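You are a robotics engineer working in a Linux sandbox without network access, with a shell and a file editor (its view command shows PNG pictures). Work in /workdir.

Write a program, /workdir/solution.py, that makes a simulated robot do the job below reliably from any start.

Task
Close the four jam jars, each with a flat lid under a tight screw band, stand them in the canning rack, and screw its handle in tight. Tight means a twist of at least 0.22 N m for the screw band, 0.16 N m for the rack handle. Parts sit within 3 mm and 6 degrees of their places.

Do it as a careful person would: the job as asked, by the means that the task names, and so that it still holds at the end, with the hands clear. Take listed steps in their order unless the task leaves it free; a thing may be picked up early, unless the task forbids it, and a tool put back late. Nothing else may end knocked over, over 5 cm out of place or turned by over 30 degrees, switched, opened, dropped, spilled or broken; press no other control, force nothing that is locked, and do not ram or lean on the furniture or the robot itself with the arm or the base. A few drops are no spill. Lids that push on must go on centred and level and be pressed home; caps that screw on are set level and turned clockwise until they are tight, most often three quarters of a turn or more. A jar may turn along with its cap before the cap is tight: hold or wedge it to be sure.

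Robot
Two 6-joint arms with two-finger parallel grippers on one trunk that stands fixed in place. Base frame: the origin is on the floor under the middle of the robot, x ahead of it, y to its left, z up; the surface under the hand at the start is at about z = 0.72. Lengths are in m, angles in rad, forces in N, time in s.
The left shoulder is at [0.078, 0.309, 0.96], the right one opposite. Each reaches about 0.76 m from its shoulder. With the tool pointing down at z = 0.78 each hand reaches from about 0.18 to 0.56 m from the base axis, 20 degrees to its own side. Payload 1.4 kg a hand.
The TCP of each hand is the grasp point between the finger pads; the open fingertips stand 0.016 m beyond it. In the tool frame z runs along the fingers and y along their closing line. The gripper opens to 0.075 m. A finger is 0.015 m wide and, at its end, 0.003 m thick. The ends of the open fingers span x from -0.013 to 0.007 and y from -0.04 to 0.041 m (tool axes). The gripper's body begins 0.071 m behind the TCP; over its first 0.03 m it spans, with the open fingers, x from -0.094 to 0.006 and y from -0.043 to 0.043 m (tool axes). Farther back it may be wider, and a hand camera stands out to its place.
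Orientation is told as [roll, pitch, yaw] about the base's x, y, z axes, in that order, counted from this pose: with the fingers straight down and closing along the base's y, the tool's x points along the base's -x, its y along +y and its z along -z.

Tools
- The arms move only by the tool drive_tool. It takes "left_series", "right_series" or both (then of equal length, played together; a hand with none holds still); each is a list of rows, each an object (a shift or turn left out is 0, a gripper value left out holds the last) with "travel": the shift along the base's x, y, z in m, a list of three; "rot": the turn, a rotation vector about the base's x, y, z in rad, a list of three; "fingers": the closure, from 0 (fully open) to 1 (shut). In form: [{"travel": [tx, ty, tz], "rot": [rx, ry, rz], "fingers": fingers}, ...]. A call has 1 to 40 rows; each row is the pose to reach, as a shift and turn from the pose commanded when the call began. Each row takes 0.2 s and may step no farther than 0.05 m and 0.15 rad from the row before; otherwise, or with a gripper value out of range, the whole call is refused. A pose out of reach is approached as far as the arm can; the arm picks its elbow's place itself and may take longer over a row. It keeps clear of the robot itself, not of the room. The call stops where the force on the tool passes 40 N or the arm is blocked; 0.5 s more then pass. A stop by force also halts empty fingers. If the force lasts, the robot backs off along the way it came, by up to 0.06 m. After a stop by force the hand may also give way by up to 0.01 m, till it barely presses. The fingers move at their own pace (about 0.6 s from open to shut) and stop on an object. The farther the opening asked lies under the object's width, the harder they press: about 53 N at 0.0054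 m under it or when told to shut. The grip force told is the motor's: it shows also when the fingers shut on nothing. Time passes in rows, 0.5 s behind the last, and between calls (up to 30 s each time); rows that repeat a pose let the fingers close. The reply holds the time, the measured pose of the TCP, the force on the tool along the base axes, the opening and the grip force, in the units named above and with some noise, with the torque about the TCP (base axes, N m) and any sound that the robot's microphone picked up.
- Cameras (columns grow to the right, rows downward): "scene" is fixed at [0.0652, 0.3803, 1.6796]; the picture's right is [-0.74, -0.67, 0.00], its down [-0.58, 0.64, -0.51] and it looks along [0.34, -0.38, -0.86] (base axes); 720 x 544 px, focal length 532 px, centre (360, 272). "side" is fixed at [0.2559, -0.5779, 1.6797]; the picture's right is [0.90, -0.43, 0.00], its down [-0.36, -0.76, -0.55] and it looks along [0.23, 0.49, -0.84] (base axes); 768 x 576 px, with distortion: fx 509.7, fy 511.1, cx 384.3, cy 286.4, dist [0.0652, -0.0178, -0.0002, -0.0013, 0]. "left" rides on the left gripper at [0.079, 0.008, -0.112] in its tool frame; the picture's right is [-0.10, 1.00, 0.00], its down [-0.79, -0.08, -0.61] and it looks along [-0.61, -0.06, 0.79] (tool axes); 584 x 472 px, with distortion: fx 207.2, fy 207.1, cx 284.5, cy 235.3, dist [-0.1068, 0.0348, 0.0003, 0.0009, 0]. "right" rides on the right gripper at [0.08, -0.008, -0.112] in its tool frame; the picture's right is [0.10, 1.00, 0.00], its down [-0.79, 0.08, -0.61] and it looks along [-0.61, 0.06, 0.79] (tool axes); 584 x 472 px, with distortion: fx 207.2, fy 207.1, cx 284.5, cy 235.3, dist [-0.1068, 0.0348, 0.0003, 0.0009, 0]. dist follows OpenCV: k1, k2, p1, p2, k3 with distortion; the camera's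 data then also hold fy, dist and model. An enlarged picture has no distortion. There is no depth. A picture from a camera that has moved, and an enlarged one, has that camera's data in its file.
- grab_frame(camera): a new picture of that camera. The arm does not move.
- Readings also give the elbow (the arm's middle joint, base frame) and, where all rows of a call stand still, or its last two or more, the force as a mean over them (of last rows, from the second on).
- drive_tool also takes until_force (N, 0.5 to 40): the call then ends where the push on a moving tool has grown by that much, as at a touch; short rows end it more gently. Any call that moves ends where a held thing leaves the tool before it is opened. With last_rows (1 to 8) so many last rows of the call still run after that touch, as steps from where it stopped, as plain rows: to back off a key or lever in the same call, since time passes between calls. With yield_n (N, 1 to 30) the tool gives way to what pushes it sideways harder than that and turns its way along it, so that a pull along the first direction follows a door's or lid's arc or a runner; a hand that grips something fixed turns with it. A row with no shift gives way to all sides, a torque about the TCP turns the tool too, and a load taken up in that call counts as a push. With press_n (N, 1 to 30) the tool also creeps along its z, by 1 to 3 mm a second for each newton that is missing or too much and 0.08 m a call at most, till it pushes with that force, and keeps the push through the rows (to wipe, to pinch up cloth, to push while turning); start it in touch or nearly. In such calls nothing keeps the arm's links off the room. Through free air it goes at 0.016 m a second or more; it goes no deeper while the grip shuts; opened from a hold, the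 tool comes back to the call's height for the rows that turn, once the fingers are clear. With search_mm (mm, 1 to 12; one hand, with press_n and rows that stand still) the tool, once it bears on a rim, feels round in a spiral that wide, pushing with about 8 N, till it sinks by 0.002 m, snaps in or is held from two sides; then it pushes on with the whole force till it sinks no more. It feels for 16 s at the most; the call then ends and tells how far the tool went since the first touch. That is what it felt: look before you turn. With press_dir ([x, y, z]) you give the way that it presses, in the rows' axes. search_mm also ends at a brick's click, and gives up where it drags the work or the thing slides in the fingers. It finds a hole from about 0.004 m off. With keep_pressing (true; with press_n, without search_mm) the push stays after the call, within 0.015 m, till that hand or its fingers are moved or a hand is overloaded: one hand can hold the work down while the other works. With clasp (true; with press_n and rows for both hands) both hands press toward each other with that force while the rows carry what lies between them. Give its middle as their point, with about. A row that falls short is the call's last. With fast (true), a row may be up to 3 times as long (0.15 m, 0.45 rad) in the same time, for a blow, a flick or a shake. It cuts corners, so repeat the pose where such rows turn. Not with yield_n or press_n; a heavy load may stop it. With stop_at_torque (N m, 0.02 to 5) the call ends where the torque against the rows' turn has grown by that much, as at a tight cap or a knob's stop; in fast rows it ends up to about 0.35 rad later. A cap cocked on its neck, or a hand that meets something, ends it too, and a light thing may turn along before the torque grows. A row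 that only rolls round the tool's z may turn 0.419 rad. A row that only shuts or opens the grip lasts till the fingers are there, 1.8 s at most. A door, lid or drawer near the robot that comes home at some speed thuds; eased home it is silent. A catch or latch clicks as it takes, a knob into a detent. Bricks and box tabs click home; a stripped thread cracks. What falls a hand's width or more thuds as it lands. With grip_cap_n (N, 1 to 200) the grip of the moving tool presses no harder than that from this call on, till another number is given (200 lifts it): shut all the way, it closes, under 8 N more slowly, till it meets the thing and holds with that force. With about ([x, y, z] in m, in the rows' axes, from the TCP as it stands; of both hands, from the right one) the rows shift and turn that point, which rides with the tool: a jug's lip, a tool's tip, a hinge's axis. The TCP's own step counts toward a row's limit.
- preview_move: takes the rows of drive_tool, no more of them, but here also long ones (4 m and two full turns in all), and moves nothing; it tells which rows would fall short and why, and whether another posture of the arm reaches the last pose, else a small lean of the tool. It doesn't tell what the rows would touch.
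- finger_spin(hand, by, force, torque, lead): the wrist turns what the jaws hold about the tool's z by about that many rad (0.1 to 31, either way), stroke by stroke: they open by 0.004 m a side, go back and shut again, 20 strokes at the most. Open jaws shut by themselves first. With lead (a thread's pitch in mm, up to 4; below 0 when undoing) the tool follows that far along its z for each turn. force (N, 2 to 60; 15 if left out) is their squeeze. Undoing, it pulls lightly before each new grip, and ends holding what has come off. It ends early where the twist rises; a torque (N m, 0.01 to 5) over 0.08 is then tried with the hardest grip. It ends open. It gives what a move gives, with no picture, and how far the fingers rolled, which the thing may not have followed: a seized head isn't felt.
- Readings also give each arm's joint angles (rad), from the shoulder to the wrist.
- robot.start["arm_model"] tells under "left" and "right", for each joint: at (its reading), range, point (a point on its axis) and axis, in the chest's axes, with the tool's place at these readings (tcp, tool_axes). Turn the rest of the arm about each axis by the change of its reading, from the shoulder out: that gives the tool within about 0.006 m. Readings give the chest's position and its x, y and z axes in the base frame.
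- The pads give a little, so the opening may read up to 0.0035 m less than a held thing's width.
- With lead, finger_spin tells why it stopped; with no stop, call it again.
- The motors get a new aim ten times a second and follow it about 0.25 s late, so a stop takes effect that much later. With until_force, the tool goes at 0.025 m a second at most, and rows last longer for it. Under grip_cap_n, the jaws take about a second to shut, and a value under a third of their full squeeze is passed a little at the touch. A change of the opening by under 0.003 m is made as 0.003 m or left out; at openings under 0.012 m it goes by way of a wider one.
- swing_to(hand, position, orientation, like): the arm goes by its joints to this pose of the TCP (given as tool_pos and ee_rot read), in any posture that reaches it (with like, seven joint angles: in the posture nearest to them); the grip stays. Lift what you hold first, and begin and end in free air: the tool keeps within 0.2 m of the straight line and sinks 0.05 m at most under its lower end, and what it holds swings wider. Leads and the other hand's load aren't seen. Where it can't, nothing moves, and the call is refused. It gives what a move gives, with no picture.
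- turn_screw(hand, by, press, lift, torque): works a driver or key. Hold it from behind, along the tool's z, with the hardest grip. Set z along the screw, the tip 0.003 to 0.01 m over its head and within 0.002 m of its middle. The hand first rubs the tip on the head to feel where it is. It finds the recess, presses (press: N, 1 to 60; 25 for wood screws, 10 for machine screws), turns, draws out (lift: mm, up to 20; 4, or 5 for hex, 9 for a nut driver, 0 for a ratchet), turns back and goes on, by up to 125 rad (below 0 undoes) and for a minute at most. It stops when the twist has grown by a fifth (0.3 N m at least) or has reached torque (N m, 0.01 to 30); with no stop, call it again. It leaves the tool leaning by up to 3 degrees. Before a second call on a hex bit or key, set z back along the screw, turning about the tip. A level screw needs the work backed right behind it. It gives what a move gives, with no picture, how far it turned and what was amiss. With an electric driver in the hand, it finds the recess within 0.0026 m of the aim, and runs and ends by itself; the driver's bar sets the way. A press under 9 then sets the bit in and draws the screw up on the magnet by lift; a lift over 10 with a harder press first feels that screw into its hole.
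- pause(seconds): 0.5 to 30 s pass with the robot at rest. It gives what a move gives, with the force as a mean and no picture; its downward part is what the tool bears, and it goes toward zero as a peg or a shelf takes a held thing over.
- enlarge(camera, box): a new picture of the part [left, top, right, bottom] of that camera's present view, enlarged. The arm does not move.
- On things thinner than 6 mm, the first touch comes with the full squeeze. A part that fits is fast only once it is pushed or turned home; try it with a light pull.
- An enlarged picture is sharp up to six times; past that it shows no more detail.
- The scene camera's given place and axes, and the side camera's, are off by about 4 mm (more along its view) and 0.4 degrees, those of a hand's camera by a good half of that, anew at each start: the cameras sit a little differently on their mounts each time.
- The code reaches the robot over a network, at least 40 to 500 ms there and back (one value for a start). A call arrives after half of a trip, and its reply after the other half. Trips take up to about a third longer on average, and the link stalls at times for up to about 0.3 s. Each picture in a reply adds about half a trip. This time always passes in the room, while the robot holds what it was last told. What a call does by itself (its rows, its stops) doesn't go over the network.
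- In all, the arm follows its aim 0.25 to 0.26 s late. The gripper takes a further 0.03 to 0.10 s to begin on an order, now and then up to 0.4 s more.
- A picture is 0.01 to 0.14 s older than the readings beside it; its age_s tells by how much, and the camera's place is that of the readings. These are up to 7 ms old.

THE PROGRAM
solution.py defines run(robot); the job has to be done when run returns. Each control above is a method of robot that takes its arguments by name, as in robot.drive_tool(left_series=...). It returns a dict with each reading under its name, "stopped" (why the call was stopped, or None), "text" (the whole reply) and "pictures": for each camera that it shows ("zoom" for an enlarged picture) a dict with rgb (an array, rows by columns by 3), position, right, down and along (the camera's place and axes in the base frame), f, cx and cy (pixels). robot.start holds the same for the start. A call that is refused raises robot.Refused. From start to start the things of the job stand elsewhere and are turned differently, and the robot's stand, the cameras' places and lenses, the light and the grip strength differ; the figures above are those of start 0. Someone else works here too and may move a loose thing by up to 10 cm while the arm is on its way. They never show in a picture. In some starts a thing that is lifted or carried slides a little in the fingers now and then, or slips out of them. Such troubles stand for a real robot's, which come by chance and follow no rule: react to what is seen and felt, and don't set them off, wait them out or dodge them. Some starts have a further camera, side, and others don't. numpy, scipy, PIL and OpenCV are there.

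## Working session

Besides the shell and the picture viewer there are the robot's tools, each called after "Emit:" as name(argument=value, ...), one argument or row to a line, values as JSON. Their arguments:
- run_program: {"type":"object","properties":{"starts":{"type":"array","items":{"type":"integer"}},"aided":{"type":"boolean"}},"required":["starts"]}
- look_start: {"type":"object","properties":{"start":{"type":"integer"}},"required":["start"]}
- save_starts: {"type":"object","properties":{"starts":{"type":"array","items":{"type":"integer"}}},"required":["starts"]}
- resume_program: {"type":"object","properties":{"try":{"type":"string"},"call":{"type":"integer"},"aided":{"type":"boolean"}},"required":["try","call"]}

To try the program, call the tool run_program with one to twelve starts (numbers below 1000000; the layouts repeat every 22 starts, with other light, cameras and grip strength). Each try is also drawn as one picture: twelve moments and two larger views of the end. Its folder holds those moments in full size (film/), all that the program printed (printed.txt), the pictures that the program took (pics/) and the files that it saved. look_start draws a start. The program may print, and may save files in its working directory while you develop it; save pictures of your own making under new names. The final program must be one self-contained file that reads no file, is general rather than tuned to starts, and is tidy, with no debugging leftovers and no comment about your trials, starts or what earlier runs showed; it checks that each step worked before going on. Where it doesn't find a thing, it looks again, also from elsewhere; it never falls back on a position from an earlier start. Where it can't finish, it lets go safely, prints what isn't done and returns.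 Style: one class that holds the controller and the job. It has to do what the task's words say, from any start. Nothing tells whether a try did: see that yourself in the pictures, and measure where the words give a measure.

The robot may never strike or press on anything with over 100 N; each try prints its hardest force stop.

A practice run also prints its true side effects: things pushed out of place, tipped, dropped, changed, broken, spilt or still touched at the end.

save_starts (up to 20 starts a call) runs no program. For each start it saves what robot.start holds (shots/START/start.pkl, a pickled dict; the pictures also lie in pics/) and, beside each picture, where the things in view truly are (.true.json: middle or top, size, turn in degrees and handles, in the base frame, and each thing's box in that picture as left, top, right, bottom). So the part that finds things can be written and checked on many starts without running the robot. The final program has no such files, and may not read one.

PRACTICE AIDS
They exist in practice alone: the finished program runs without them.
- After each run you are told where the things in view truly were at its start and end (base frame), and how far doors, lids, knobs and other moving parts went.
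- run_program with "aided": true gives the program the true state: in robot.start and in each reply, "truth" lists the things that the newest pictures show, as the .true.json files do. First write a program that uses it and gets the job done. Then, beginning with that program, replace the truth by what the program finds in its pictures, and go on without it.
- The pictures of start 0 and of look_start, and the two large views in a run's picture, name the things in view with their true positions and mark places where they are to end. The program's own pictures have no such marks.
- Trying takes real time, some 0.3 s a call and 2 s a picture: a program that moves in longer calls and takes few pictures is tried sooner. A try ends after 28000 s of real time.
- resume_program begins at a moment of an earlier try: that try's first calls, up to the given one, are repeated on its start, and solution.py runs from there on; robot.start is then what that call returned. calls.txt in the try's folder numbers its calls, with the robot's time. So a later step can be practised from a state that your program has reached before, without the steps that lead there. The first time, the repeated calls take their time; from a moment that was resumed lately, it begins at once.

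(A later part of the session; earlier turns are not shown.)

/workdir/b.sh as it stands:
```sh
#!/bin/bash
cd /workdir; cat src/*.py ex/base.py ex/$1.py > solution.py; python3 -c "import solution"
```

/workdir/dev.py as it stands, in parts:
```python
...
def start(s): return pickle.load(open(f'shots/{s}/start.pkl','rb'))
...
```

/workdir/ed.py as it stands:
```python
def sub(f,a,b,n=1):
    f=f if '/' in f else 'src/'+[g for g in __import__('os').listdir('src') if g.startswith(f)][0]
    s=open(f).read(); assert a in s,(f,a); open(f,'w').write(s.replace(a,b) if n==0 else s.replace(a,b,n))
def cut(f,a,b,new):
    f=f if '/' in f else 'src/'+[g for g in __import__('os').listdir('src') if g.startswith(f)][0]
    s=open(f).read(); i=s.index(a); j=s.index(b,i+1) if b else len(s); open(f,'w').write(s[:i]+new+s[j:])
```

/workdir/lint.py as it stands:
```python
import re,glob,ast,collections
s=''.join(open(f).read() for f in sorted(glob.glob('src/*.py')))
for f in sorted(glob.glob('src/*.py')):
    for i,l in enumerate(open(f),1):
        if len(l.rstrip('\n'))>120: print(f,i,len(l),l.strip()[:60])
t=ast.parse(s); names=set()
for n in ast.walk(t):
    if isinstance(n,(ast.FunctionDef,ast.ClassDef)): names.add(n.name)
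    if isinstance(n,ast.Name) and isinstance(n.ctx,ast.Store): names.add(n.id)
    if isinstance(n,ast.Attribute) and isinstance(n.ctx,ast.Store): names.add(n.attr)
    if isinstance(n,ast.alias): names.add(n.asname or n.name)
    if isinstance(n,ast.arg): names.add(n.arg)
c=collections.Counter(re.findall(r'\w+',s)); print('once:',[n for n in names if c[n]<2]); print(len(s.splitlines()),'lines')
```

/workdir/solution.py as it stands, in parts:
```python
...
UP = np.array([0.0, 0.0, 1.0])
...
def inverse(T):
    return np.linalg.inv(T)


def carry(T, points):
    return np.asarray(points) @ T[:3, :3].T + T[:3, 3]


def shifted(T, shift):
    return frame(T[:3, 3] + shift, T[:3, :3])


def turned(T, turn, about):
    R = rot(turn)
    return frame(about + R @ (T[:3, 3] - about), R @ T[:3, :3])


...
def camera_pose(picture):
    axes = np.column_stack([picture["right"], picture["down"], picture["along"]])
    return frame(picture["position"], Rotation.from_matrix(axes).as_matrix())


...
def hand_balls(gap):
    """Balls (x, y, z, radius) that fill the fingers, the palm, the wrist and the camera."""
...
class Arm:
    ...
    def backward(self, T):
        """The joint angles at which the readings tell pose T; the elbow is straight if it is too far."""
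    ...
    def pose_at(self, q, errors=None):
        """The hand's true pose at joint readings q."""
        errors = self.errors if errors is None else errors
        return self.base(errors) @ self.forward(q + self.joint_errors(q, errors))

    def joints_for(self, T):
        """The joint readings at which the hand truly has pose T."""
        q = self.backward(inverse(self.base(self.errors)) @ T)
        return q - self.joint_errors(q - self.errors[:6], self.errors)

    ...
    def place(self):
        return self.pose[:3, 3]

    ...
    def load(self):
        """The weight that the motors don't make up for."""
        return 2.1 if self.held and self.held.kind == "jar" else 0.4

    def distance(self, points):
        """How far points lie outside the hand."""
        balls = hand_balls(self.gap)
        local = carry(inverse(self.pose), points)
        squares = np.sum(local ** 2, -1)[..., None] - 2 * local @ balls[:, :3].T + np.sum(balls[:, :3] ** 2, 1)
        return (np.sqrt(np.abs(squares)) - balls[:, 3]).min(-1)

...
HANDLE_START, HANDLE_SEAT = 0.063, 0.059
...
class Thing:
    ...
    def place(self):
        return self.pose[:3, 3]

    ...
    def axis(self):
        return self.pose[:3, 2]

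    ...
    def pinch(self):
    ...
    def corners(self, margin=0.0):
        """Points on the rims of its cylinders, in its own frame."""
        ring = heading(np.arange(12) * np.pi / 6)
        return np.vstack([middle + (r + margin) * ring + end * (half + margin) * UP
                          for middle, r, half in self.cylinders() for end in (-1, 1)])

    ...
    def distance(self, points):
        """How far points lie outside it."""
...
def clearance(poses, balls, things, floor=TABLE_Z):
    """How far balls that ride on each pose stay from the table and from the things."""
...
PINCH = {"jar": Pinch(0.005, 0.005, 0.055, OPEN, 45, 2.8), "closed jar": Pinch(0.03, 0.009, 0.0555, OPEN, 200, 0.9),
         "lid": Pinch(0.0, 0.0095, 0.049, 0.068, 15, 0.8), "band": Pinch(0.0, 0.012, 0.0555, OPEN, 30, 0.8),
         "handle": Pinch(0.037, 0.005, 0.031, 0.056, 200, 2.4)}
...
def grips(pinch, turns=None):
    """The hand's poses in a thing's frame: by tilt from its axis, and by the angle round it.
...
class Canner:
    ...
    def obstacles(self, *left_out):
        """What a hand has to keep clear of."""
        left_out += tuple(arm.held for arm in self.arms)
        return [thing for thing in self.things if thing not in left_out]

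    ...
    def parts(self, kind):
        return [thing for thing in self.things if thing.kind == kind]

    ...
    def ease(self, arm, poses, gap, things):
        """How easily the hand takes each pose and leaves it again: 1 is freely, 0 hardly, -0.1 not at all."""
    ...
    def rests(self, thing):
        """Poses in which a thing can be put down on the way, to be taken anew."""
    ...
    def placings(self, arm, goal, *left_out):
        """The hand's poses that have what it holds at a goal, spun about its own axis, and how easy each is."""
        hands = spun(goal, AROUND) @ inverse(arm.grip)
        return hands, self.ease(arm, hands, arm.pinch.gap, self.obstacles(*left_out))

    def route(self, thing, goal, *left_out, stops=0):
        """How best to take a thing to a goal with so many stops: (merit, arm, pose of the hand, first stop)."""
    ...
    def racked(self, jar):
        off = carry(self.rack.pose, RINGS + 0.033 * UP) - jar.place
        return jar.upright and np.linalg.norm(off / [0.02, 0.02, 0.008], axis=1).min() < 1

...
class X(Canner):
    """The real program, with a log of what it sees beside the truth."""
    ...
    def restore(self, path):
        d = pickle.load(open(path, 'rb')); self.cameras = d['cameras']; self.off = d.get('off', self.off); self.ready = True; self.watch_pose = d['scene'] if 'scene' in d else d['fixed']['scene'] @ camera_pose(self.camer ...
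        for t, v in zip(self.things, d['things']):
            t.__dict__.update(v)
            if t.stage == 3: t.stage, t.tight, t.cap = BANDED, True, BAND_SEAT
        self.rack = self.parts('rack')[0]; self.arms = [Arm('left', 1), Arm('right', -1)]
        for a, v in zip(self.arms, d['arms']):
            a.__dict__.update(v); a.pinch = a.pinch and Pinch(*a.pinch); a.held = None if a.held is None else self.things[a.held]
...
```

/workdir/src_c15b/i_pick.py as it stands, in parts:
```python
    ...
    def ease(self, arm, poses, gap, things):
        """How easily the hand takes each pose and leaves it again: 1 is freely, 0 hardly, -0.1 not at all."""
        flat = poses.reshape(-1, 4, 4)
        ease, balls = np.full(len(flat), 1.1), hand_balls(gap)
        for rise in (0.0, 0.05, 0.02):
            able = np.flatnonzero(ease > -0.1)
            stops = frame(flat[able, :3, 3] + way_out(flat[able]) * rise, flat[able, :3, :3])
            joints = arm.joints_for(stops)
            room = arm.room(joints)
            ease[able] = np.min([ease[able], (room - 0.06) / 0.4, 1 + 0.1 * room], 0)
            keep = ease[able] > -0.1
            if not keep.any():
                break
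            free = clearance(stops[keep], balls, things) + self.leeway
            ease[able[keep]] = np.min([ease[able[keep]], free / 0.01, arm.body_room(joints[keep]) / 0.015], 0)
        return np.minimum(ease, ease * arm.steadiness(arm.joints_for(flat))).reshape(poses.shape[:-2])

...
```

Emit:
run_program(
  starts=[242,114,246],
  aided=true,
)

```text
start 242: the program ran to its end; ended at 218 s after 106 calls; force stops 0; side effects: none; picture: runs/041_start242/film.png
truly, at the start (base frame, m): canning rack middle [0.492, -0.06, 0.737], turned -177.0 degrees; strawberry jam jar middle [0.679, 0.146, 0.769], turned -15.0 degrees; flat lid middle [0.555, 0.155, 0.747], turned -89.0 degrees; strawberry jam jar middle [0.576, 0.321, 0.769], turned -4.0 degrees; flat lid middle [0.554, 0.235, 0.747], turned -89.0 degrees; strawberry jam jar middle [0.634, -0.426, 0.769], turned -111.0 degrees; flat lid middle [0.577, -0.314, 0.747], turned -106.0 degrees; strawberry jam jar middle [0.475, -0.223, 0.769], turned -42.0 degrees; flat lid middle [0.554, -0.391, 0.747], turned -106.0 degrees; screw band middle [0.459, 0.136, 0.743], turned -18.0 degrees; screw band middle [0.432, 0.314, 0.743], turned 22.0 degrees; screw band middle [0.442, -0.467, 0.743], turned -46.0 degrees; screw band middle [0.432, -0.308, 0.741], turned -45.0 degrees; rack handle middle [0.602, -0.472, 0.749], turned 75.0 degrees; jam jar board middle [0.559, 0.23, 0.732], turned -89.0 degrees; jam jar board middle [0.56, -0.388, 0.733], turned -106.0 degrees
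truly, at the end (base frame, m): canning rack middle [0.492, -0.06, 0.737], turned -177.0 degrees; strawberry jam jar middle [0.679, 0.146, 0.769], turned -15.0 degrees; flat lid middle [0.555, 0.155, 0.747], turned -89.0 degrees; strawberry jam jar middle [0.576, 0.321, 0.769], turned -4.0 degrees; flat lid middle [0.554, 0.235, 0.747], turned -89.0 degrees; strawberry jam jar middle [0.634, -0.426, 0.769], turned -111.0 degrees; flat lid middle [0.577, -0.314, 0.747], turned -106.0 degrees; strawberry jam jar middle [0.475, -0.223, 0.769], turned -42.0 degrees; flat lid middle [0.554, -0.391, 0.747], turned -106.0 degrees; screw band middle [0.459, 0.136, 0.743], turned -18.0 degrees; screw band middle [0.432, 0.314, 0.743], turned 22.0 degrees; screw band middle [0.442, -0.467, 0.743], turned -46.0 degrees; screw band middle [0.432, -0.308, 0.741], turned -45.0 degrees; rack handle middle [0.602, -0.472, 0.749], turned 75.0 degrees
Trying again: the rack isn't seen

start 114: the program ran to its end; ended at 241 s after 110 calls; force stops 0; side effects: none; picture: runs/041_start114/film.png
truly, at the start (base frame, m): canning rack middle [0.421, -0.066, 0.737], turned -45.0 degrees; strawberry jam jar middle [0.625, -0.082, 0.753], turned -82.0 degrees; flat lid middle [0.509, 0.157, 0.747], turned -87.0 degrees; strawberry jam jar middle [0.714, 0.245, 0.747], turned 95.0 degrees; flat lid middle [0.505, 0.237, 0.747], turned -87.0 degrees; strawberry jam jar middle [0.757, -0.403, 0.747], turned -92.0 degrees; flat lid middle [0.561, -0.3, 0.747], turned -92.0 degrees; strawberry jam jar middle [0.476, -0.499, 0.769], turned -68.0 degrees; flat lid middle [0.557, -0.38, 0.747], turned -92.0 degrees; screw band middle [0.408, 0.14, 0.743], turned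 -3.0 degrees; screw band middle [0.415, 0.309, 0.743], turned -62.0 degrees; screw band middle [0.452, -0.274, 0.743], turned 14.0 degrees; screw band middle [0.392, -0.374, 0.727], turned 128.0 degrees; rack handle middle [0.631, -0.427, 0.749], turned -137.0 degrees; jam jar board middle [0.562, -0.375, 0.733], turned -92.0 degrees; jam jar board middle [0.51, 0.232, 0.732], turned -87.0 degrees
truly, at the end (base frame, m): canning rack middle [0.421, -0.066, 0.737], turned -45.0 degrees; strawberry jam jar middle [0.625, -0.082, 0.753], turned -82.0 degrees; flat lid middle [0.509, 0.157, 0.747], turned -87.0 degrees; strawberry jam jar middle [0.714, 0.245, 0.747], turned 95.0 degrees; flat lid middle [0.505, 0.237, 0.747], turned -87.0 degrees; strawberry jam jar middle [0.757, -0.403, 0.747], turned -92.0 degrees; flat lid middle [0.561, -0.3, 0.747], turned -92.0 degrees; strawberry jam jar middle [0.476, -0.499, 0.769], turned -68.0 degrees; flat lid middle [0.557, -0.38, 0.747], turned -92.0 degrees; screw band middle [0.408, 0.14, 0.743], turned -3.0 degrees; screw band middle [0.415, 0.309, 0.743], turned -62.0 degrees; screw band middle [0.452, -0.274, 0.743], turned 14.0 degrees; screw band middle [0.392, -0.374, 0.727], turned 128.0 degrees; rack handle middle [0.631, -0.427, 0.749], turned -137.0 degrees
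Trying again: the rack isn't seen

start 246: the program ran to its end; ended at 304 s after 144 calls; force stops 0; side effects: none; picture: runs/041_start246/film.png
truly, at the start (base frame, m): canning rack middle [0.421, -0.066, 0.737], turned -45.0 degrees; strawberry jam jar middle [0.625, -0.082, 0.753], turned -82.0 degrees; flat lid middle [0.509, 0.157, 0.747], turned -87.0 degrees; strawberry jam jar middle [0.714, 0.245, 0.747], turned 95.0 degrees; flat lid middle [0.505, 0.237, 0.747], turned -87.0 degrees; strawberry jam jar middle [0.757, -0.403, 0.747], turned -92.0 degrees; flat lid middle [0.561, -0.3, 0.747], turned -92.0 degrees; strawberry jam jar middle [0.476, -0.499, 0.769], turned -68.0 degrees; flat lid middle [0.557, -0.38, 0.747], turned -92.0 degrees; screw band middle [0.408, 0.14, 0.743], turned -3.0 degrees; screw band middle [0.415, 0.309, 0.743], turned -62.0 degrees; screw band middle [0.452, -0.274, 0.743], turned 14.0 degrees; screw band middle [0.392, -0.374, 0.727], turned 128.0 degrees; rack handle middle [0.631, -0.427, 0.749], turned -137.0 degrees; yellow t-shirt middle [0.571, -0.701, 0.752], its own corners (two of the hem, then the upper outer ends) [[0.484, -0.709, 0.722], [0.557, -0.696, 0.721], [0.617, -0.8, 0.721], [0.513, -0.625, 0.721]], the middle of its top edge [0.659, -0.724, 0.722], 21% lying open; jam jar board middle [0.51, 0.232, 0.732], turned -87.0 degrees
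truly, at the end (base frame, m): canning rack middle [0.421, -0.066, 0.737], turned -45.0 degrees; strawberry jam jar middle [0.315, 0.214, 0.753], turned 9.0 degrees; flat lid middle [0.509, 0.157, 0.747], turned -87.0 degrees; strawberry jam jar middle [0.309, -0.189, 0.748], turned 44.0 degrees; flat lid middle [0.505, 0.237, 0.747], turned -87.0 degrees; strawberry jam jar middle [0.757, -0.403, 0.747], turned -92.0 degrees; flat lid middle [0.561, -0.3, 0.747], turned -92.0 degrees; strawberry jam jar middle [0.3, -0.307, 0.753], turned 52.0 degrees; flat lid middle [0.557, -0.38, 0.747], turned -92.0 degrees; screw band middle [0.408, 0.14, 0.743], turned -3.0 degrees; screw band middle [0.415, 0.309, 0.743], turned -62.0 degrees; screw band middle [0.452, -0.274, 0.743], turned 14.0 degrees; screw band middle [0.392, -0.374, 0.727], turned 128.0 degrees; rack handle middle [0.634, -0.431, 0.749], turned -64.0 degrees; jam jar board middle [0.562, -0.375, 0.733], turned -92.0 degrees
```

```bash
cd /workdir; for s in 242 114 246; do echo == $s; cut -c1-330 runs/041_start$s/log.txt; done; sed -n 60,100p mock.py
```

```text
== 242
75 prepared err -1.9 3.0 [(8, np.float64(1.1)), (8, np.float64(1.8))]
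94 survey 7 views 22s missing [0, 0, 0, 0]
94 watch side 0.0
94     rack [ 0.49  -0.057  0.724] err -0.3 -0.2
94     board [0.556 0.233 0.728] err -1.2 -0.4
94     board [ 0.556 -0.385  0.728] err -1.9 -0.0
94     jar [0.676 0.149 0.769] err -1.0 -0.4 0.0
94     jar [ 0.63  -0.423  0.769] err -1.8 -0.4 0.0
94     jar [0.574 0.324 0.769] err -0.1 -0.2 0.0
94     jar [ 0.472 -0.221  0.769] err -1.1 -0.7 0.0
94     band [0.43  0.317 0.742] err -0.3 -0.4 -0.9
94     band [ 0.438 -0.464  0.742] err -2.1 0.2 -0.8
94     band [0.456 0.139 0.742] err -0.8 -0.1 -0.9
94     band [ 0.429 -0.305  0.74 ] err -1.6 -0.2 -0.8 tilt 30/31
94     lid [0.552 0.158 0.746] err -1.3 -0.4 -1.4
94     pedestal [0.552 0.158 0.746] 
94     lid [0.551 0.238 0.745] err -1.0 -0.2 -1.5
94     pedestal [0.551 0.238 0.745] 
94     lid [ 0.55  -0.389  0.745] err -2.2 -0.5 -1.7
94     pedestal [ 0.55  -0.389  0.745] 
94     lid [ 0.572 -0.312  0.745] err -3.1 -0.8 -1.6
94     pedestal [ 0.572 -0.312  0.745] 
94     handle [ 0.599 -0.47   0.748] err -1.1 -0.8 -0.7 tilt 85/84
100 by hand -0.1 0.5 0.1 [ 0.   -0.   -0.04]
106 by hand 0.4 -0.4 0.1 [-0.   -0.    0.07]
== 114
0 no side
79 prepared err -4.5 1.5 [(8, np.float64(2.0)), (8, np.float64(1.5))]
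98 survey 7 views 41s missing [0, 0, 0, 0]
98 watch scene 0.2
98     rack [ 0.416 -0.064  0.724] err -0.2 0.2
98     board [0.506 0.234 0.728] err 0.6 0.5
98     board [ 0.557 -0.373  0.728] err -0.2 0.2
98     jar [ 0.62  -0.079  0.753] err -0.3 1.0 0.0
98     jar [0.709 0.247 0.747] err -0.7 0.3 0.1 tilt 87/90
98     jar [ 0.471 -0.498  0.769] err -0.4 -0.0 0.0
98     jar [ 0.752 -0.402  0.747] err -0.7 -0.0 -0.2 tilt 90/90
98     band [0.404 0.142 0.743] err 0.7 0.4 -0.5
98     band [ 0.388 -0.372  0.726] err 0.4 0.8 -0.7
98     band [0.411 0.31  0.742] err 0.6 -0.4 -0.7
98     band [ 0.447 -0.272  0.742] err -0.4 0.3 -1.1
98     lid [0.501 0.239 0.747] err 0.5 0.1 -0.1
98     pedestal [0.501 0.239 0.747] 
98     lid [0.505 0.159 0.747] err 0.3 0.5 -0.2
98     pedestal [0.505 0.159 0.747] 
98     lid [ 0.555 -0.298  0.745] err -1.5 0.4 -1.7
98     pedestal [ 0.555 -0.298  0.745] 
98     lid [ 0.55  -0.377  0.746] err -3.0 1.4 -0.8
98     pedestal [ 0.55  -0.377  0.746] 
98     handle [ 0.627 -0.426  0.748] err 0.6 -0.4 -1.2 tilt 85/84
104 by hand 1.2 0.8 -0.1 [ 0.   -0.    0.11]
110 by hand 0.2 -1.2 -0.1 [-0. -0. -0.]
== 246
75 prepared err -2.2 6.0 [(8, np.float64(1.6)), (8, np.float64(1.2))]
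94 survey 7 views 47s missing [0, 0, 0, 0]
94 step 170.4 [0, 0, 0, 0]
97    sight jar  2.1 v1 moved 0.2 -2.5 1.5  err 2.9 -0.0 1.5
102    grasp right jar [ 0.477 -0.493  0.771] gap 55.0 lean 0 to axis -0
102 put jar [ 0.31  -0.3    0.753] [0. 0. 1.] [(array([ 0.623, -0.074,  0.753]), False), (array([ 0.756, -0.396,  0.747]), False), (array([ 0.477, -0.493,  0.771]), True), (array([0.709, 0.253, 0.746]), False)]
105    grip jar  2.5 slid -6.4 0.2 5.1 1.3deg err 7.2 -0.5 -4.7 tilt 1/1
110    sight jar  1.9 v1 moved -8.2 -1.2 0.5  err 0.5 -0.6 0.5
110   hand [ 0.301 -0.301  0.801] [-0.04 -0.   -1.  ] free [0.01109152] [('strawberry jam jar', [0.625, -0.082, 0.753]), ('strawberry jam jar', [0.714, 0.245, 0.747]), ('strawberry jam jar', [0.757, -0.403, 0.747]), ('strawberry jam jar', [0.3, -0.307, 0.753])]
110 step 232.9 [0, 0, 0, 0]
113    sight jar  1.8 v1 moved -0.4 -0.8 0.5  err -0.3 0.9 0.5
116    grasp right jar [ 0.622 -0.075  0.753] gap 54.7 lean 45 to axis 45
116 put jar [0.31  0.22  0.753] [0. 0. 1.] [(array([ 0.622, -0.075,  0.753]), True), (array([ 0.756, -0.396,  0.747]), False), (array([ 0.298, -0.302,  0.753]), False), (array([0.709, 0.253, 0.746]), False)]
119    grip jar  1.7 slid 0.6 -0.7 -1.1 0.3deg err -1.4 -1.0 0.7 tilt 0/1
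124    sight jar  1.6 v1 moved -1.1 0.7 0.6  err -2.6 -0.3 0.6
124   hand [0.313 0.218 0.794] [-0.27  0.65 -0.71] free [0.00963705] [('strawberry jam jar', [0.315, 0.214, 0.753]), ('strawberry jam jar', [0.714, 0.245, 0.747]), ('strawberry jam jar', [0.757, -0.403, 0.747]), ('strawberry jam jar', [0.3, -0.307, 0.753])]
124 step 261.6 [0, 0, 0, 0]
130    sight jar  1.9 v1 moved 0.3 0.4 1.2  err -2.7 2.6 0.4 tilt 90/90
133    grasp left jar [0.709 0.254 0.747] gap 54.7 lean 47 to axis 137
133 put jar [ 0.31  -0.18   0.748] [ 0.71 -0.71  0.  ] [(array([0.31 , 0.22 , 0.754]), False), (array([ 0.756, -0.396,  0.747]), False), (array([ 0.298, -0.302,  0.753]), False), (array([0.709, 0.254, 0.747]), True)]
136    grip jar  2.9 slid -0.2 -0.6 -0.1 0.6deg err 1.1 0.1 0.0 tilt 91/91
141    sight jar  1.7 v1 moved -2.8 -2.7 0.3  err 1.0 0.6 0.3 tilt 90/90
141   hand [ 0.295 -0.161  0.791] [ 0.47 -0.6  -0.65] free [0.01939901] [('strawberry jam jar', [0.315, 0.214, 0.753]), ('strawberry jam jar', [0.309, -0.189, 0.748]), ('strawberry jam jar', [0.757, -0.403, 0.747]), ('strawberry jam jar', [0.3, -0.307, 0.753])]
            if t.kind in LOOSE and t.axis[2]<.999 and (t.kind=='band' or s.edge):
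                b=min(s.parts('board'),key=lambda b:dist(b.place,t.place)); d=unit((t.place-b.place)*[1,1,0]); t.pose=frame(t.place,rot(between(t.axis,UP)*np.cross(UP,d)))
        for a in s.arms: a.ready=True
    edge=False; DX=float(__import__("os").environ.get("DX",0))
    def survey(s):
        for l in s.parts('lid')*(not s.parts('pedestal')): s.things.append(Thing('pedestal',l.pose))
        for b in s.parts('board'): s.glance(min(s.arms,key=lambda a:dist(a.shoulder,b.place)),b.place)
    def look(s,*a,**k): pass
    def sight(s,th,arm):
        if th.kind in('lid','band'):
            for j in s.parts('jar'):
                if dist(j.place[:2],th.place[:2])<.01 and th.place[2]>.78: th.pose=frame(j.place+(.033 if th.kind=='lid' else .036)*UP,np.eye(3))
        if th.screwed>BAND_TURN: th.cap=BAND_SEAT
    def check_grip(s,arm): pass
    def strain(s,*a): super().strain(*a); return 1
    def gauge(s,arm):
        L=Thing.locate; F=Thing.around; Thing.locate=lambda *a: True; Thing.around=lambda t,p,*a:(p,2); s.look_at=lambda *a: type('V',(),dict(pose=np.eye(4)))(); t=s.travel; s.eyes=[]
        foot=carry(arm.pose@arm.grip,arm.held.foot)
        s.travel=lambda a,p,*k:(s.eyes.append((p@a.eye)[:3,3]-foot),t(a,p,*k))
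        r=super().gauge(arm); s.travel=t; Thing.locate=L; Thing.around=F
        def gaps(e): R=foot+np.linspace(.1,1,19)[:,None]*e; return '%.0f/%.0f'%(1e3*arm.distance(R).min(),1e3*min(j.distance(R+.015*UP).min() for j in s.parts('jar')))
        print(arm.name[0],[(round(np.degrees(np.arctan2(e[1],e[0]))),round(np.degrees(np.arcsin(unit(e)[2]))),gaps(e)) for e in s.eyes[:-1]],end=' '); return r
    def turn(s,arm,*a,**o):
        super().turn(arm,*a,**o); s.h=getattr(s,'h',0)+(arm.held.kind=='handle'); arm.held.kind=='handle' and s.h==1 and print('stroke %.0f'%np.degrees(a[1]),end=' '); return s.h>1
    def grasp(s,arm,th,hand):
        e=endwise(inverse(th.pose)@hand); s.robot.width=th.pinch.length if e else th.pinch.width; super().grasp(arm,th,hand)
        if s.V: print(arm.name[0],th.kind+'END'*int(e),th.place.round(2),'lean%.0f'%np.degrees(between(hand[:3,2],-UP)),end='; ')
    def tighten(s,*a): s.robot.width=.055; super().tighten(*a)
    V=False
if __name__=='__main__':
    import os,time; os.chdir('/workdir'); M.V='v' in sys.argv; M.edge='e' in sys.argv
    for n in [a for a in sys.argv[1:] if a.isdigit()]: t0=time.time(); m=Mock(int(n)); c=M(m); print('== mock',n,c.work(),'calls',m.n,'clock',round(m.clock),'cpu %d'%(time.time()-t0),flush=True)
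```

```bash
cd /workdir && export OMP_NUM_THREADS=1 && sed -i 's/for a in s.arms: a.ready=True/s.ready=True/' mock.py && ./b.sh go && cat > t103.py <<'E'
import json, numpy as np, pickle, sys
from solution import *
import solution as S
class R: start = pickle.load(open('shots/0/start.pkl', 'rb')); Refused = Exception
import os; os.chdir('/tmp'); x = X(R()); os.chdir('/workdir'); x.restore('runs/041_start246/ck_put133.pkl')
arm = x.arms[0]; c = json.load(open('runs/040_start246/pics/164_zoom.json'))
eye = pickle.load(open('runs/041_start246/ck_put133.pkl', 'rb'))['arms'][0]['eye']
# the zoom camera keeps the camera's axes
told = camera_pose(c) @ inverse(eye); q = arm.backward(told); P = arm.pose_at(q); print('hand', P[:3, 3].round(4), P[:3, :3].round(2)); J = P @ arm.grip; print('held', J[:3, 3].round(4), J[:3, 2].round(2))
A = [j for j in x.parts('jar') if j.place[1] > .2 and j.upright][0]; print('A', A.place)
balls = hand_balls(.075)
for dz in (0, -.013, -.025, -.03):
    Q = shifted(P, dz*UP); d = A.distance(carry(Q, balls[:, :3]))-balls[:, 3]; print(dz, d.min().round(4), balls[d.argmin()], 'held', A.distance(carry(Q @ arm.grip, arm.held.corners())).min().round(4), 'A in hand', carry(inverse(Q), A.place+.033*UP).round(3))
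for rest in x.rests(arm.held):
    if rest[2, 2] < .5: print(rest[:3, 3].round(3), rest[:3, 2].round(2), x.placings(arm, rest)[1].max().round(2))
E
python3 t103.py
```

```text
hand [0.3275 0.2595 0.7819] [[-0.49 -0.71  0.51]
 [-0.49  0.71  0.51]
 [-0.72 -0.   -0.69]]
held [0.3474 0.2792 0.774 ] [ 0.71  0.71 -0.01]
A [0.31023794 0.21970936 0.75361241]
0 0.0089 [ 0.001  -0.0425 -0.02    0.005 ] held 0.0073 A in hand [ 0.024 -0.016 -0.032]
-0.013 0.0031 [-0.002  -0.0455 -0.033   0.008 ] held 0.0073 A in hand [ 0.015 -0.016 -0.041]
-0.025 -0.0007 [-0.005  -0.0485 -0.046   0.011 ] held 0.0073 A in hand [ 0.006 -0.016 -0.05 ]
-0.03 -0.0024 [-0.005  -0.0485 -0.046   0.011 ] held 0.0073 A in hand [ 0.003 -0.016 -0.053]
[ 0.31  -0.18   0.748] [ 0. -1.  0.] 1.05
[ 0.31  -0.18   0.748] [ 0.71 -0.71  0.  ] 0.56
[ 0.31  -0.18   0.748] [ 1. -0.  0.] -0.11
[ 0.31  -0.18   0.748] [0.71 0.71 0.  ] -0.23
[ 0.31  -0.18   0.748] [0. 1. 0.] -1.7
[ 0.31  -0.18   0.748] [-0.71  0.71  0.  ] -1.76
[ 0.31  -0.18   0.748] [-1.  0.  0.] -1.14
[ 0.31  -0.18   0.748] [-0.71 -0.71  0.  ] 0.86
[ 0.29  -0.16   0.748] [ 0. -1.  0.] 1.05
[ 0.29  -0.16   0.748] [ 0.71 -0.71  0.  ] -0.16
[ 0.29  -0.16   0.748] [ 1. -0.  0.] -0.35
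[ 0.29  -0.16   0.748] [0.71 0.71 0.  ] -0.33
[ 0.29  -0.16   0.748] [0. 1. 0.] -1.7
[ 0.29  -0.16   0.748] [-0.71  0.71  0.  ] -1.75
[ 0.29  -0.16   0.748] [-1.  0.  0.] -1.13
[ 0.29  -0.16   0.748] [-0.71 -0.71  0.  ] 0.18
[0.29  0.06  0.748] [ 0. -1.  0.] -0.22
[0.29  0.06  0.748] [ 0.71 -0.71  0.  ] -0.13
[0.29  0.06  0.748] [ 1. -0.  0.] -0.18
[0.29  0.06  0.748] [0.71 0.71 0.  ] -0.13
[0.29  0.06  0.748] [0. 1. 0.] -0.6
[0.29  0.06  0.748] [-0.71  0.71  0.  ] -1.59
[0.29  0.06  0.748] [-1.  0.  0.] -0.6
[0.29  0.06  0.748] [-0.71 -0.71  0.  ] 0.11
[0.29  0.08  0.748] [ 0. -1.  0.] 0.06
[0.29  0.08  0.748] [ 0.71 -0.71  0.  ] -0.34
[0.29  0.08  0.748] [ 1. -0.  0.] -0.28
[0.29  0.08  0.748] [0.71 0.71 0.  ] -0.16
[0.29  0.08  0.748] [0. 1. 0.] -0.37
[0.29  0.08  0.748] [-0.71  0.71  0.  ] -1.28
[0.29  0.08  0.748] [-1.  0.  0.] -0.51
[0.29  0.08  0.748] [-0.71 -0.71  0.  ] -0.02
[0.35  0.28  0.748] [ 0. -1.  0.] -0.14
[0.35  0.28  0.748] [ 0.71 -0.71  0.  ] 0.6
[0.35  0.28  0.748] [ 1. -0.  0.] -0.11
[0.35  0.28  0.748] [0.71 0.71 0.  ] 0.23
[0.35  0.28  0.748] [0. 1. 0.] -0.15
[0.35  0.28  0.748] [-0.71  0.71  0.  ] -0.43
[0.35  0.28  0.748] [-1.  0.  0.] -1.0
[0.35  0.28  0.748] [-0.71 -0.71  0.  ] -0.11
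```

```bash
cd /workdir && export OMP_NUM_THREADS=1 && python3 - <<'E'
from ed import *
sub('i_p','''        ease, balls = np.full(len(flat), 1.1), hand_balls(gap)
''','''        ease, shut = np.full(len(flat), 1.1), hand_balls(gap - 0.02)
        balls = np.vstack([hand_balls(gap), shut[(-0.05 < shut[:, 2]) & (shut[:, 2] < 0)]])
''')
sub('i_p','''        """How easily the hand takes each pose and leaves it again: 1 is freely, 0 hardly, -0.1 not at all."""''','''        """How easily the hand, open and shut, takes each pose and leaves it: 1 is freely, 0 hardly, -0.1 not at all."""''')
E
python3 lint.py; ./b.sh go && python3 t103.py | tail -8; (timeout 560 python3 mock.py 0 1 2 3 4 5 6 7 8 9 10 > /tmp/m1.txt 2>&1 & timeout 560 python3 mock.py 11 12 13 14 15 16 17 18 19 20 21 > /tmp/m2.txt 2>&1; wait); cat /tmp/m1.txt /tmp/m2.txt | sed 's/.*== mock/mock/' | cut -c1-200
```

```text
once: []
2081 lines
[0.35  0.28  0.748] [ 0. -1.  0.] -0.14
[0.35  0.28  0.748] [ 0.71 -0.71  0.  ] 0.6
[0.35  0.28  0.748] [ 1. -0.  0.] -0.11
[0.35  0.28  0.748] [0.71 0.71 0.  ] -0.1
[0.35  0.28  0.748] [0. 1. 0.] -0.15
[0.35  0.28  0.748] [-0.71  0.71  0.  ] -0.43
[0.35  0.28  0.748] [-1.  0.  0.] -1.0
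[0.35  0.28  0.748] [-0.71 -0.71  0.  ] -0.11
mock 0 [] calls 526 clock 1198 cpu 12
mock 1 [] calls 494 clock 1132 cpu 10
mock 2 [] calls 524 clock 1197 cpu 14
mock 3 [] calls 499 clock 1142 cpu 11
mock 4 [] calls 544 clock 1254 cpu 20
mock 5 [] calls 516 clock 1196 cpu 13
mock 6 [] calls 511 clock 1178 cpu 10
mock 7 [] calls 512 clock 1168 cpu 10
mock 8 [] calls 504 clock 1150 cpu 10
mock 9 [] calls 497 clock 1125 cpu 10
mock 10 [] calls 506 clock 1160 cpu 9
mock 11 [] calls 515 clock 1176 cpu 11
mock 12 [] calls 524 clock 1231 cpu 15
mock 13 [] calls 504 clock 1157 cpu 11
mock 14 [] calls 534 clock 1236 cpu 17
mock 15 [] calls 506 clock 1156 cpu 10
mock 16 [] calls 533 clock 1213 cpu 14
mock 17 [] calls 535 clock 1233 cpu 18
mock 18 [] calls 511 clock 1172 cpu 10
mock 19 [] calls 490 clock 1105 cpu 9
mock 20 [] calls 508 clock 1156 cpu 10
mock 21 [] calls 522 clock 1205 cpu 13
```

```bash
cd /workdir && export OMP_NUM_THREADS=1 && grep -c "within reach" runs/03[2-9]_*/log.txt | grep -v ":0"; grep -h -A6 "within reach" runs/03[89]_*/log.txt | cut -c1-170 | head -60; for s in 243 245; do n=$(grep pause runs/040_start$s/calls.txt | tail -6 | head -1 | awk '{print $1}'); echo $s $n; done; ls runs/040_start243/pics | grep png | sort -n | awk -F_ '$1>820 && $1<960' | tr '\n' ' '
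```

```text
runs/032_start135/log.txt:2
runs/033_start155/log.txt:1
runs/038_start199/log.txt:2
runs/038_start219/log.txt:1
754 !! no handle is within reach @mount/fetch
771 survey 5 views 6s missing [0, 0, 0, 0]
771     new handle  [ 0.654 -0.452  0.748] err -0.3 0.2 -0.9 tilt 84/84
771 step 1775.8 [3, 3, 3, 3]
771 !! no handle is within reach @mount/fetch
784 survey 5 views 6s missing [0, 0, 0, 0]
784     new handle  [ 0.654 -0.452  0.749] err 0.0 0.2 -0.4 tilt 84/84
784 step 1802.9 [3, 3, 3, 3]
787    sight handle  2.3 v1 moved -0.2 0.2 0.4  err -0.2 0.4 0.0 tilt 83/84
794    grasp right handle [ 0.654 -0.452  0.749] gap 31.1 lean 34 to axis -112
798    grip handle  1.7 slid -1.5 -0.2 -0.2 0.7deg err -0.1 -0.0 -0.3 tilt 84/85
--
2618 !! no band is within reach @cover/fetch
2671 survey 15 views 202s missing [1, 1, 0, 0]
2671     old jar 2 [0.359 0.278 0.752] err -8.9 -9.2 -0.6 | lid 0.0 0.0 33.0 | band 0.0 0.0 30.0
2671     old lid  [0.317 0.21  0.722] err 68.9 24.0 -7.6 tilt 0/162
2671     new band  [0.288 0.163 0.727] err -2.2 1.4 -0.3 tilt 0/180
2671 step 7990.7 [3, 1, 3]
2674    sight band  1.3 v1 moved 1.5 -4.9 -9.5  err -0.7 -3.5 -9.8 tilt 0/180
243 698
245 691
821_zoom.png 824_zoom.png 825_zoom.png 847_zoom.png 871_zoom.png 897_zoom.png 929_zoom.png 954_zoom.png 
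```

```bash
cd /workdir && export OMP_NUM_THREADS=1 && ls runs/038_start199/ck_07* ; cat > t104.py <<'E'
import numpy as np, pickle, sys, glob, os
from solution import *
class R: start = pickle.load(open('shots/0/start.pkl', 'rb')); Refused = Exception
for run in sorted(glob.glob('runs/03[3589]_start*')):
    n = int(run.split('start')[1]); os.chdir('/tmp'); x = X(R()); os.chdir('/workdir')
    for ck in sorted(glob.glob(run+'/ck_[0-9]*.pkl')):
        try: x.restore(ck)
        except Exception as e: break
        if len(x.parts('jar')) == 4 and all(x.racked(j) for j in x.parts('jar')) and x.parts('handle') and not any(a.held for a in x.arms): break
    else: continue
    h = x.parts('handle')
    if not h or h[0].upright: continue
    h = h[0]; out = []
    for lw in (.001, .002, .003, .004):
        x.leeway = lw
        hands = h.pose @ grips(h.pinch); out.append(max(x.ease(a, hands, h.pinch.gap, x.obstacles(h)).max() for a in x.arms))
    seat = shifted(x.rack.pose, HANDLE_START*UP); x.leeway = .001
    print(n % 22, n, h.place.round(3), h.axis.round(2), np.round(out, 2), [round(float(x.route(h, seat, x.rack, stops=k)[0]), 2) for k in (0, 1)])
E
python3 t104.py | sort -n
```

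```text
runs/038_start199/ck_0706.pkl
runs/038_start199/ck_0727.pkl
runs/038_start199/ck_0754.pkl
runs/038_start199/ck_0771.pkl
runs/038_start199/ck_0784.pkl
0 154 [ 0.603 -0.474  0.749] [-0.98  0.16  0.07] [0.41 0.51 0.61 0.71] [0.2, 0.34]
0 220 [ 0.604 -0.475  0.749] [-0.98  0.16  0.1 ] [0.54 0.64 0.74 0.84] [0.42, 0.54]
1 155 [ 0.642 -0.455  0.748] [0.46 0.88 0.09] [-0.11 -0.01  0.01  0.04] [-inf, -inf]
1 199 [ 0.65  -0.45   0.748] [0.46 0.88 0.1 ] [-0.11 -0.1   0.    0.03] [-inf, -inf]
2 156 [ 0.707 -0.467  0.74 ] [-0.95  0.1   0.31] [0.49 0.59 0.69 0.79] [0.29, -0.41]
2 178 [ 0.703 -0.477  0.742] [-0.95  0.1   0.29] [0.5 0.6 0.7 0.8] [0.26, -0.27]
2 200 [ 0.703 -0.467  0.742] [-0.95  0.09  0.3 ] [0.55 0.65 0.75 0.85] [0.32, -0.28]
2 222 [ 0.719 -0.48   0.744] [-0.96  0.08  0.25] [0.57 0.67 0.77 0.87] [0.42, -0.1]
4 180 [ 0.627 -0.432  0.749] [0.74 0.67 0.09] [0.3  0.37 0.45 0.53] [-inf, -0.33]
4 202 [ 0.628 -0.43   0.75 ] [0.74 0.67 0.09] [0.31 0.39 0.47 0.55] [-inf, -0.32]
5 159 [ 0.428 -0.207  0.748] [-0.55 -0.83  0.09] [0.47 0.57 0.67 0.77] [-0.28, 0.73]
5 181 [ 0.431 -0.201  0.748] [-0.56 -0.82  0.1 ] [0.49 0.59 0.69 0.79] [-0.27, 0.74]
5 203 [ 0.429 -0.208  0.748] [-0.56 -0.83  0.09] [0.51 0.61 0.71 0.81] [-0.25, 0.77]
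6 160 [ 0.573 -0.559  0.742] [-0.57 -0.81 -0.16] [0.08 0.11 0.16 0.26] [-0.19, -0.02]
6 226 [ 0.569 -0.564  0.744] [-0.53 -0.83 -0.18] [0.1  0.19 0.29 0.39] [-0.25, -0.0]
7 161 [ 0.592 -0.499  0.736] [-0.84 -0.54 -0.02] [0.39 0.49 0.59 0.69] [0.2, 0.13]
7 183 [ 0.601 -0.501  0.737] [-0.85 -0.52 -0.05] [0.36 0.46 0.56 0.66] [0.11, 0.03]
7 227 [ 0.591 -0.486  0.74 ] [-0.78 -0.62 -0.06] [0.52 0.62 0.72 0.82] [0.26, 0.23]
8 184 [ 0.513 -0.442  0.742] [-0.55  0.78  0.29] [0.61 0.71 0.81 0.9 ] [0.4, 0.75]
8 206 [ 0.506 -0.435  0.743] [-0.54  0.79  0.29] [0.64 0.74 0.83 0.93] [0.45, 0.76]
9 163 [ 0.53  -0.494  0.739] [0.76 0.59 0.27] [0.42 0.52 0.62 0.72] [0.05, 0.07]
9 207 [ 0.528 -0.493  0.742] [0.75 0.6  0.27] [0.57 0.67 0.77 0.87] [0.12, 0.34]
10 164 [ 0.523 -0.497  0.74 ] [-0.84  0.46  0.29] [1.06 1.08 1.09 1.09] [0.77, 0.72]
10 230 [ 0.523 -0.506  0.743] [-0.84  0.46  0.29] [1.09 1.09 1.1  1.1 ] [0.95, 0.76]
11 165 [ 0.605 -0.493  0.748] [-0.26  0.96  0.09] [0.4 0.5 0.6 0.7] [0.21, 0.07]
11 187 [ 0.615 -0.493  0.749] [-0.27  0.96  0.1 ] [0.56 0.66 0.76 0.86] [0.42, 0.25]
11 231 [ 0.614 -0.481  0.749] [-0.27  0.96  0.1 ] [0.46 0.56 0.66 0.76] [0.26, 0.14]
12 188 [ 0.471 -0.528  0.749] [ 0.99 -0.07  0.07] [0.42 0.52 0.62 0.72] [-inf, 0.37]
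12 210 [ 0.469 -0.519  0.749] [ 0.99 -0.09  0.06] [0.36 0.46 0.56 0.66] [-inf, 0.24]
13 189 [ 0.457 -0.491  0.74 ] [-0.63  0.72  0.29] [0.46 0.56 0.66 0.76] [0.25, 0.7]
13 211 [ 0.451 -0.493  0.744] [-0.63  0.72  0.3 ] [0.84 0.94 1.03 1.07] [0.71, 0.81]
14 212 [ 0.531 -0.512  0.743] [ 0.18 -0.96 -0.21] [0.37 0.47 0.57 0.67] [-inf, 0.14]
14 234 [ 0.538 -0.519  0.744] [ 0.18 -0.96 -0.2 ] [0.45 0.55 0.65 0.75] [-inf, 0.28]
15 169 [ 0.544 -0.429  0.748] [0.53 0.84 0.09] [0.42 0.52 0.62 0.69] [0.35, 0.51]
15 191 [ 0.54  -0.422  0.747] [0.52 0.85 0.1 ] [0.46 0.56 0.66 0.7 ] [0.37, 0.6]
15 235 [ 0.542 -0.429  0.749] [0.53 0.84 0.1 ] [0.57 0.66 0.71 0.81] [0.38, 0.57]
16 214 [ 0.378 -0.44   0.743] [ 0.96 -0.02  0.29] [1.09 1.09 1.1  1.1 ] [0.82, 0.84]
17 193 [ 0.542 -0.421  0.748] [ 0.96 -0.25  0.08] [0.47 0.57 0.67 0.77] [-inf, 0.4]
17 215 [ 0.547 -0.412  0.748] [ 0.96 -0.25  0.08] [0.44 0.54 0.64 0.74] [-inf, 0.37]
18 238 [ 0.493 -0.342  0.749] [-0.94 -0.33  0.1 ] [0.55 0.65 0.75 0.85] [0.28, 0.77]
19 173 [ 0.551 -0.437  0.749] [-0.91  0.41  0.08] [0.55 0.65 0.75 0.85] [0.32, 0.74]
19 239 [ 0.564 -0.452  0.749] [-0.91  0.4   0.09] [0.53 0.63 0.73 0.83] [0.29, 0.69]
20 174 [ 0.551 -0.446  0.748] [ 0.87 -0.49  0.1 ] [0.43 0.53 0.63 0.73] [-inf, 0.16]
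21 197 [ 0.57  -0.481  0.749] [-0.99 -0.06  0.1 ] [0.59 0.69 0.79 0.89] [0.42, 0.58]
21 241 [ 0.563 -0.47   0.749] [-0.99 -0.06  0.1 ] [0.52 0.62 0.72 0.82] [0.29, 0.45]
```

```bash
cd /workdir && export OMP_NUM_THREADS=1 && cat > t105.py <<'E'
import numpy as np, pickle, sys, glob, os
from solution import *
import solution as S
class R: start = pickle.load(open('shots/0/start.pkl', 'rb')); Refused = Exception
os.chdir('/tmp'); x = X(R()); os.chdir('/workdir'); x.restore('runs/038_start199/ck_0754.pkl')
h = x.parts('handle')[0]; P = h.pose; rng = np.random.default_rng(0)
poses = [turned(shifted(P, rng.normal(0, .006, 3)*[1, 1, .1]), rng.normal(0, .1)*UP, P[:3, 3]) for _ in range(40)]
for depth in (.005, .008, .011):
    S.PINCH['handle'] = S.PINCH['handle']._replace(depth=depth); out = []
    for lw in (.001, .002, .003, .004, .005):
        x.leeway = lw; ok = 0
        for h.pose in poses:
            ok += x.ease(x.arms[1], h.pose @ grips(h.pinch), h.pinch.gap, x.obstacles(h)).max() > 0
        out.append(ok)
    h.pose = P; H = h.pose @ grips(h.pinch).reshape(-1, 4, 4); x.leeway = .003; e = x.ease(x.arms[1], H, h.pinch.gap, x.obstacles(h)); b = H[e.argmax()]
    print(depth, out, e.max().round(2), x.arms[1].joints_for(b).round(2), 'roll', np.degrees(np.arcsin(b[2, 1])).round(), clearance(b[None], hand_balls(.044), x.obstacles(h)))
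E
python3 t105.py; grep -h -A12 "within reach" runs/033_start155/log.txt runs/032_start135/log.txt | cut -c1-150 | head -50;  grep -h -A40 "771 !! no handle" runs/038_start199/log.txt | cut -c1-150 | head -30
```

```text
0.005 [np.int64(6), np.int64(16), np.int64(29), np.int64(38), np.int64(40)] 0.0 [-0.35  1.35  0.78  0.57  1.17  1.74] roll 22.0 [-0.00297499]
0.008 [np.int64(36), np.int64(40), np.int64(40), np.int64(40), np.int64(40)] 0.09 [-0.32  1.3   0.82  0.6   1.31  1.77] roll 22.0 [-0.00058632]
0.011 [np.int64(40), np.int64(40), np.int64(40), np.int64(40), np.int64(40)] 0.28 [-0.23  1.14  1.09  0.4   1.64  1.84] roll 29.0 [-0.00015964]
693 !! no handle is within reach @mount/fetch
706 survey 5 views 6s missing [0, 0, 0, 0]
706     new handle  [ 0.647 -0.457  0.748] err 0.2 0.5 -1.2 tilt 84/84
706 step 1708.3 [3, 3, 3, 3]
708    sight handle  2.3 v1 moved -0.2 -0.1 1.4  err 0.0 0.5 0.2 tilt 85/84
715    settle 6 2.2 [ 0.66 -0.43  0.76]
716    grasp right handle [ 0.647 -0.457  0.749] gap 30.8 lean 52 to axis 135
718    grip handle  1.9 slid 1.7 0.6 1.1 0.1deg err -2.2 -2.0 -0.9 tilt 84/83
723    sight handle  2.5 v1 moved -0.7 -0.5 0.3  err -0.9 -2.1 0.8 tilt 86/84
723 step 1749.7 [3, 3, 3, 3]
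725    sight handle  2.3 v1 moved -0.3 -0.7 1.0  err -1.1 -2.8 1.8 tilt 80/84
728    grasp right handle [ 0.288 -0.161  0.735] gap 30.4 lean 13 to axis 68
730    grip handle  2.2 slid -0.5 -0.3 3.8 0.4deg err -2.1 0.1 -2.4 tilt 0/3
--
616 !! no handle is within reach @mount/fetch
629 survey 5 views 8s missing [0, 0, 0, 0]
629     new handle  [ 0.478 -0.471  0.741] err -6.2 0.6 -1.3 tilt 98/98
629 step 1486.3 [3, 3, 3, 3]
629 !! no handle is within reach @mount/fetch
650 survey 9 views 14s missing [0, 0, 0, 0]
650     new handle  [ 0.478 -0.47   0.738] err -6.7 1.7 -4.0 tilt 91/98
650 step 1547.3 [3, 3, 3, 3]
652    sight handle  2.4 v1 moved 0.5 0.5 -1.9  err -6.1 2.2 -5.9 tilt 89/98
657    grasp right handle [ 0.478 -0.47   0.736] gap 30.8 lean 24 to axis 83
660    grip handle  2.3 slid -2.5 0.8 1.9 0.6deg err 0.1 5.6 -1.5 tilt 2/10
670    gauge v7 foot moved -0.7 -13.9 1.8 tilt 10.5/10 relerr -0.5 0.1 -1.7
671    insert 25.8
671 !! the hand fell short of its pose @mount/insert/insert/hover/guide
679 survey 3 views 0s missing [0, 0, 0, 0]
679     old handle  [ 0.478 -0.47   0.736] err -8.9 3.6 -1.2 tilt 91/91
679 step 1616.0 [3, 3, 3, 3]
771 !! no handle is within reach @mount/fetch
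784 survey 5 views 6s missing [0, 0, 0, 0]
784     new handle  [ 0.654 -0.452  0.749] err 0.0 0.2 -0.4 tilt 84/84
784 step 1802.9 [3, 3, 3, 3]
787    sight handle  2.3 v1 moved -0.2 0.2 0.4  err -0.2 0.4 0.0 tilt 83/84
794    grasp right handle [ 0.654 -0.452  0.749] gap 31.1 lean 34 to axis -112
798    grip handle  1.7 slid -1.5 -0.2 -0.2 0.7deg err -0.1 -0.0 -0.3 tilt 84/85
803    sight handle  2.8 v1 moved 3.7 4.1 1.6  err -0.7 -0.6 2.1 tilt 83/84
803 step 1854.8 [3, 3, 3, 3]
807    sight handle  2.6 v1 moved -1.3 0.5 -0.3  err -2.0 -0.1 1.9 tilt 81/84
811    grasp right handle [ 0.31  -0.157  0.735] gap 31.1 lean 21 to axis 60
815    grip handle  2.3 slid -0.8 -0.4 1.3 0.9deg err -0.7 -0.6 -0.2 tilt 2/4
830    gauge v8 2.1 foot -2.2 -5.2 73.6 moved 0.1 -2.2 -0.2 tilt 4.4/4 relerr -0.1 0.6 -2.1
836    insert 17.2 16.1 16.0 16.1 1.1 -0.8
838    turn 20 False tilt 63 0.2 T 0.04
839    holds True rise 2.2 F -7.2
842 step 1942.0 [3, 3, 3, 3]
845    sight handle  2.3 v1 moved -1.4 -0.2 0.1  err -1.1 0.5 0.6 | rack 0.0 0.0 -50.0
849    grasp right handle [ 0.494 -0.082  0.788] gap 31.1 lean 15 to axis 15
862    turn 165 False tilt 15 0.7 0.2 0.7 0.5 0.4 0.4 0.1 0.5 0.4 0.4 0.3 0.3 T 0.03
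869    sight handle  2.4 v1 moved 0.5 -0.9 0.7  err -0.6 -1.4 0.3 | rack 0.0 0.0 -50.0
873    grasp right handle [ 0.495 -0.083  0.787] gap 30.8 lean 15 to axis 15
886    turn 165 False tilt 15 0.4 0.7 0.5 0.7 0.4 0.6 0.6 0.9 0.5 0.6 0.1 0.5 T -0.02
893    sight handle  2.4 v1 moved 0.2 0.1 0.3  err -0.4 -1.3 0.4 | rack 0.0 0.0 -49.0
896    grasp right handle [ 0.495 -0.083  0.786] gap 30.8 lean 15 to axis 15
909    turn 165 False tilt 15 0.8 0.3 0.4 0.6 0.2 0.6 0.5 0.3 0.8 0.5 0.5 0.4 T 0.01
916    sight handle  2.5 v1 moved -0.1 0.6 0.2  err -0.5 -0.7 -0.2 | rack 0.0 0.0 -49.0
919    grasp right handle [ 0.495 -0.082  0.786] gap 31.1 lean 15 to axis 15
932    turn 165 False tilt 15 0.7 0.4 0.8 0.4 0.6 0.2 0.6 0.4 0.2 0.5 0.4 0.5 T 0.03
939    sight handle  2.6 v1 moved 0.6 -0.5 0.6  err 0.1 -1.2 0.8 | rack 0.0 0.0 -48.0
```

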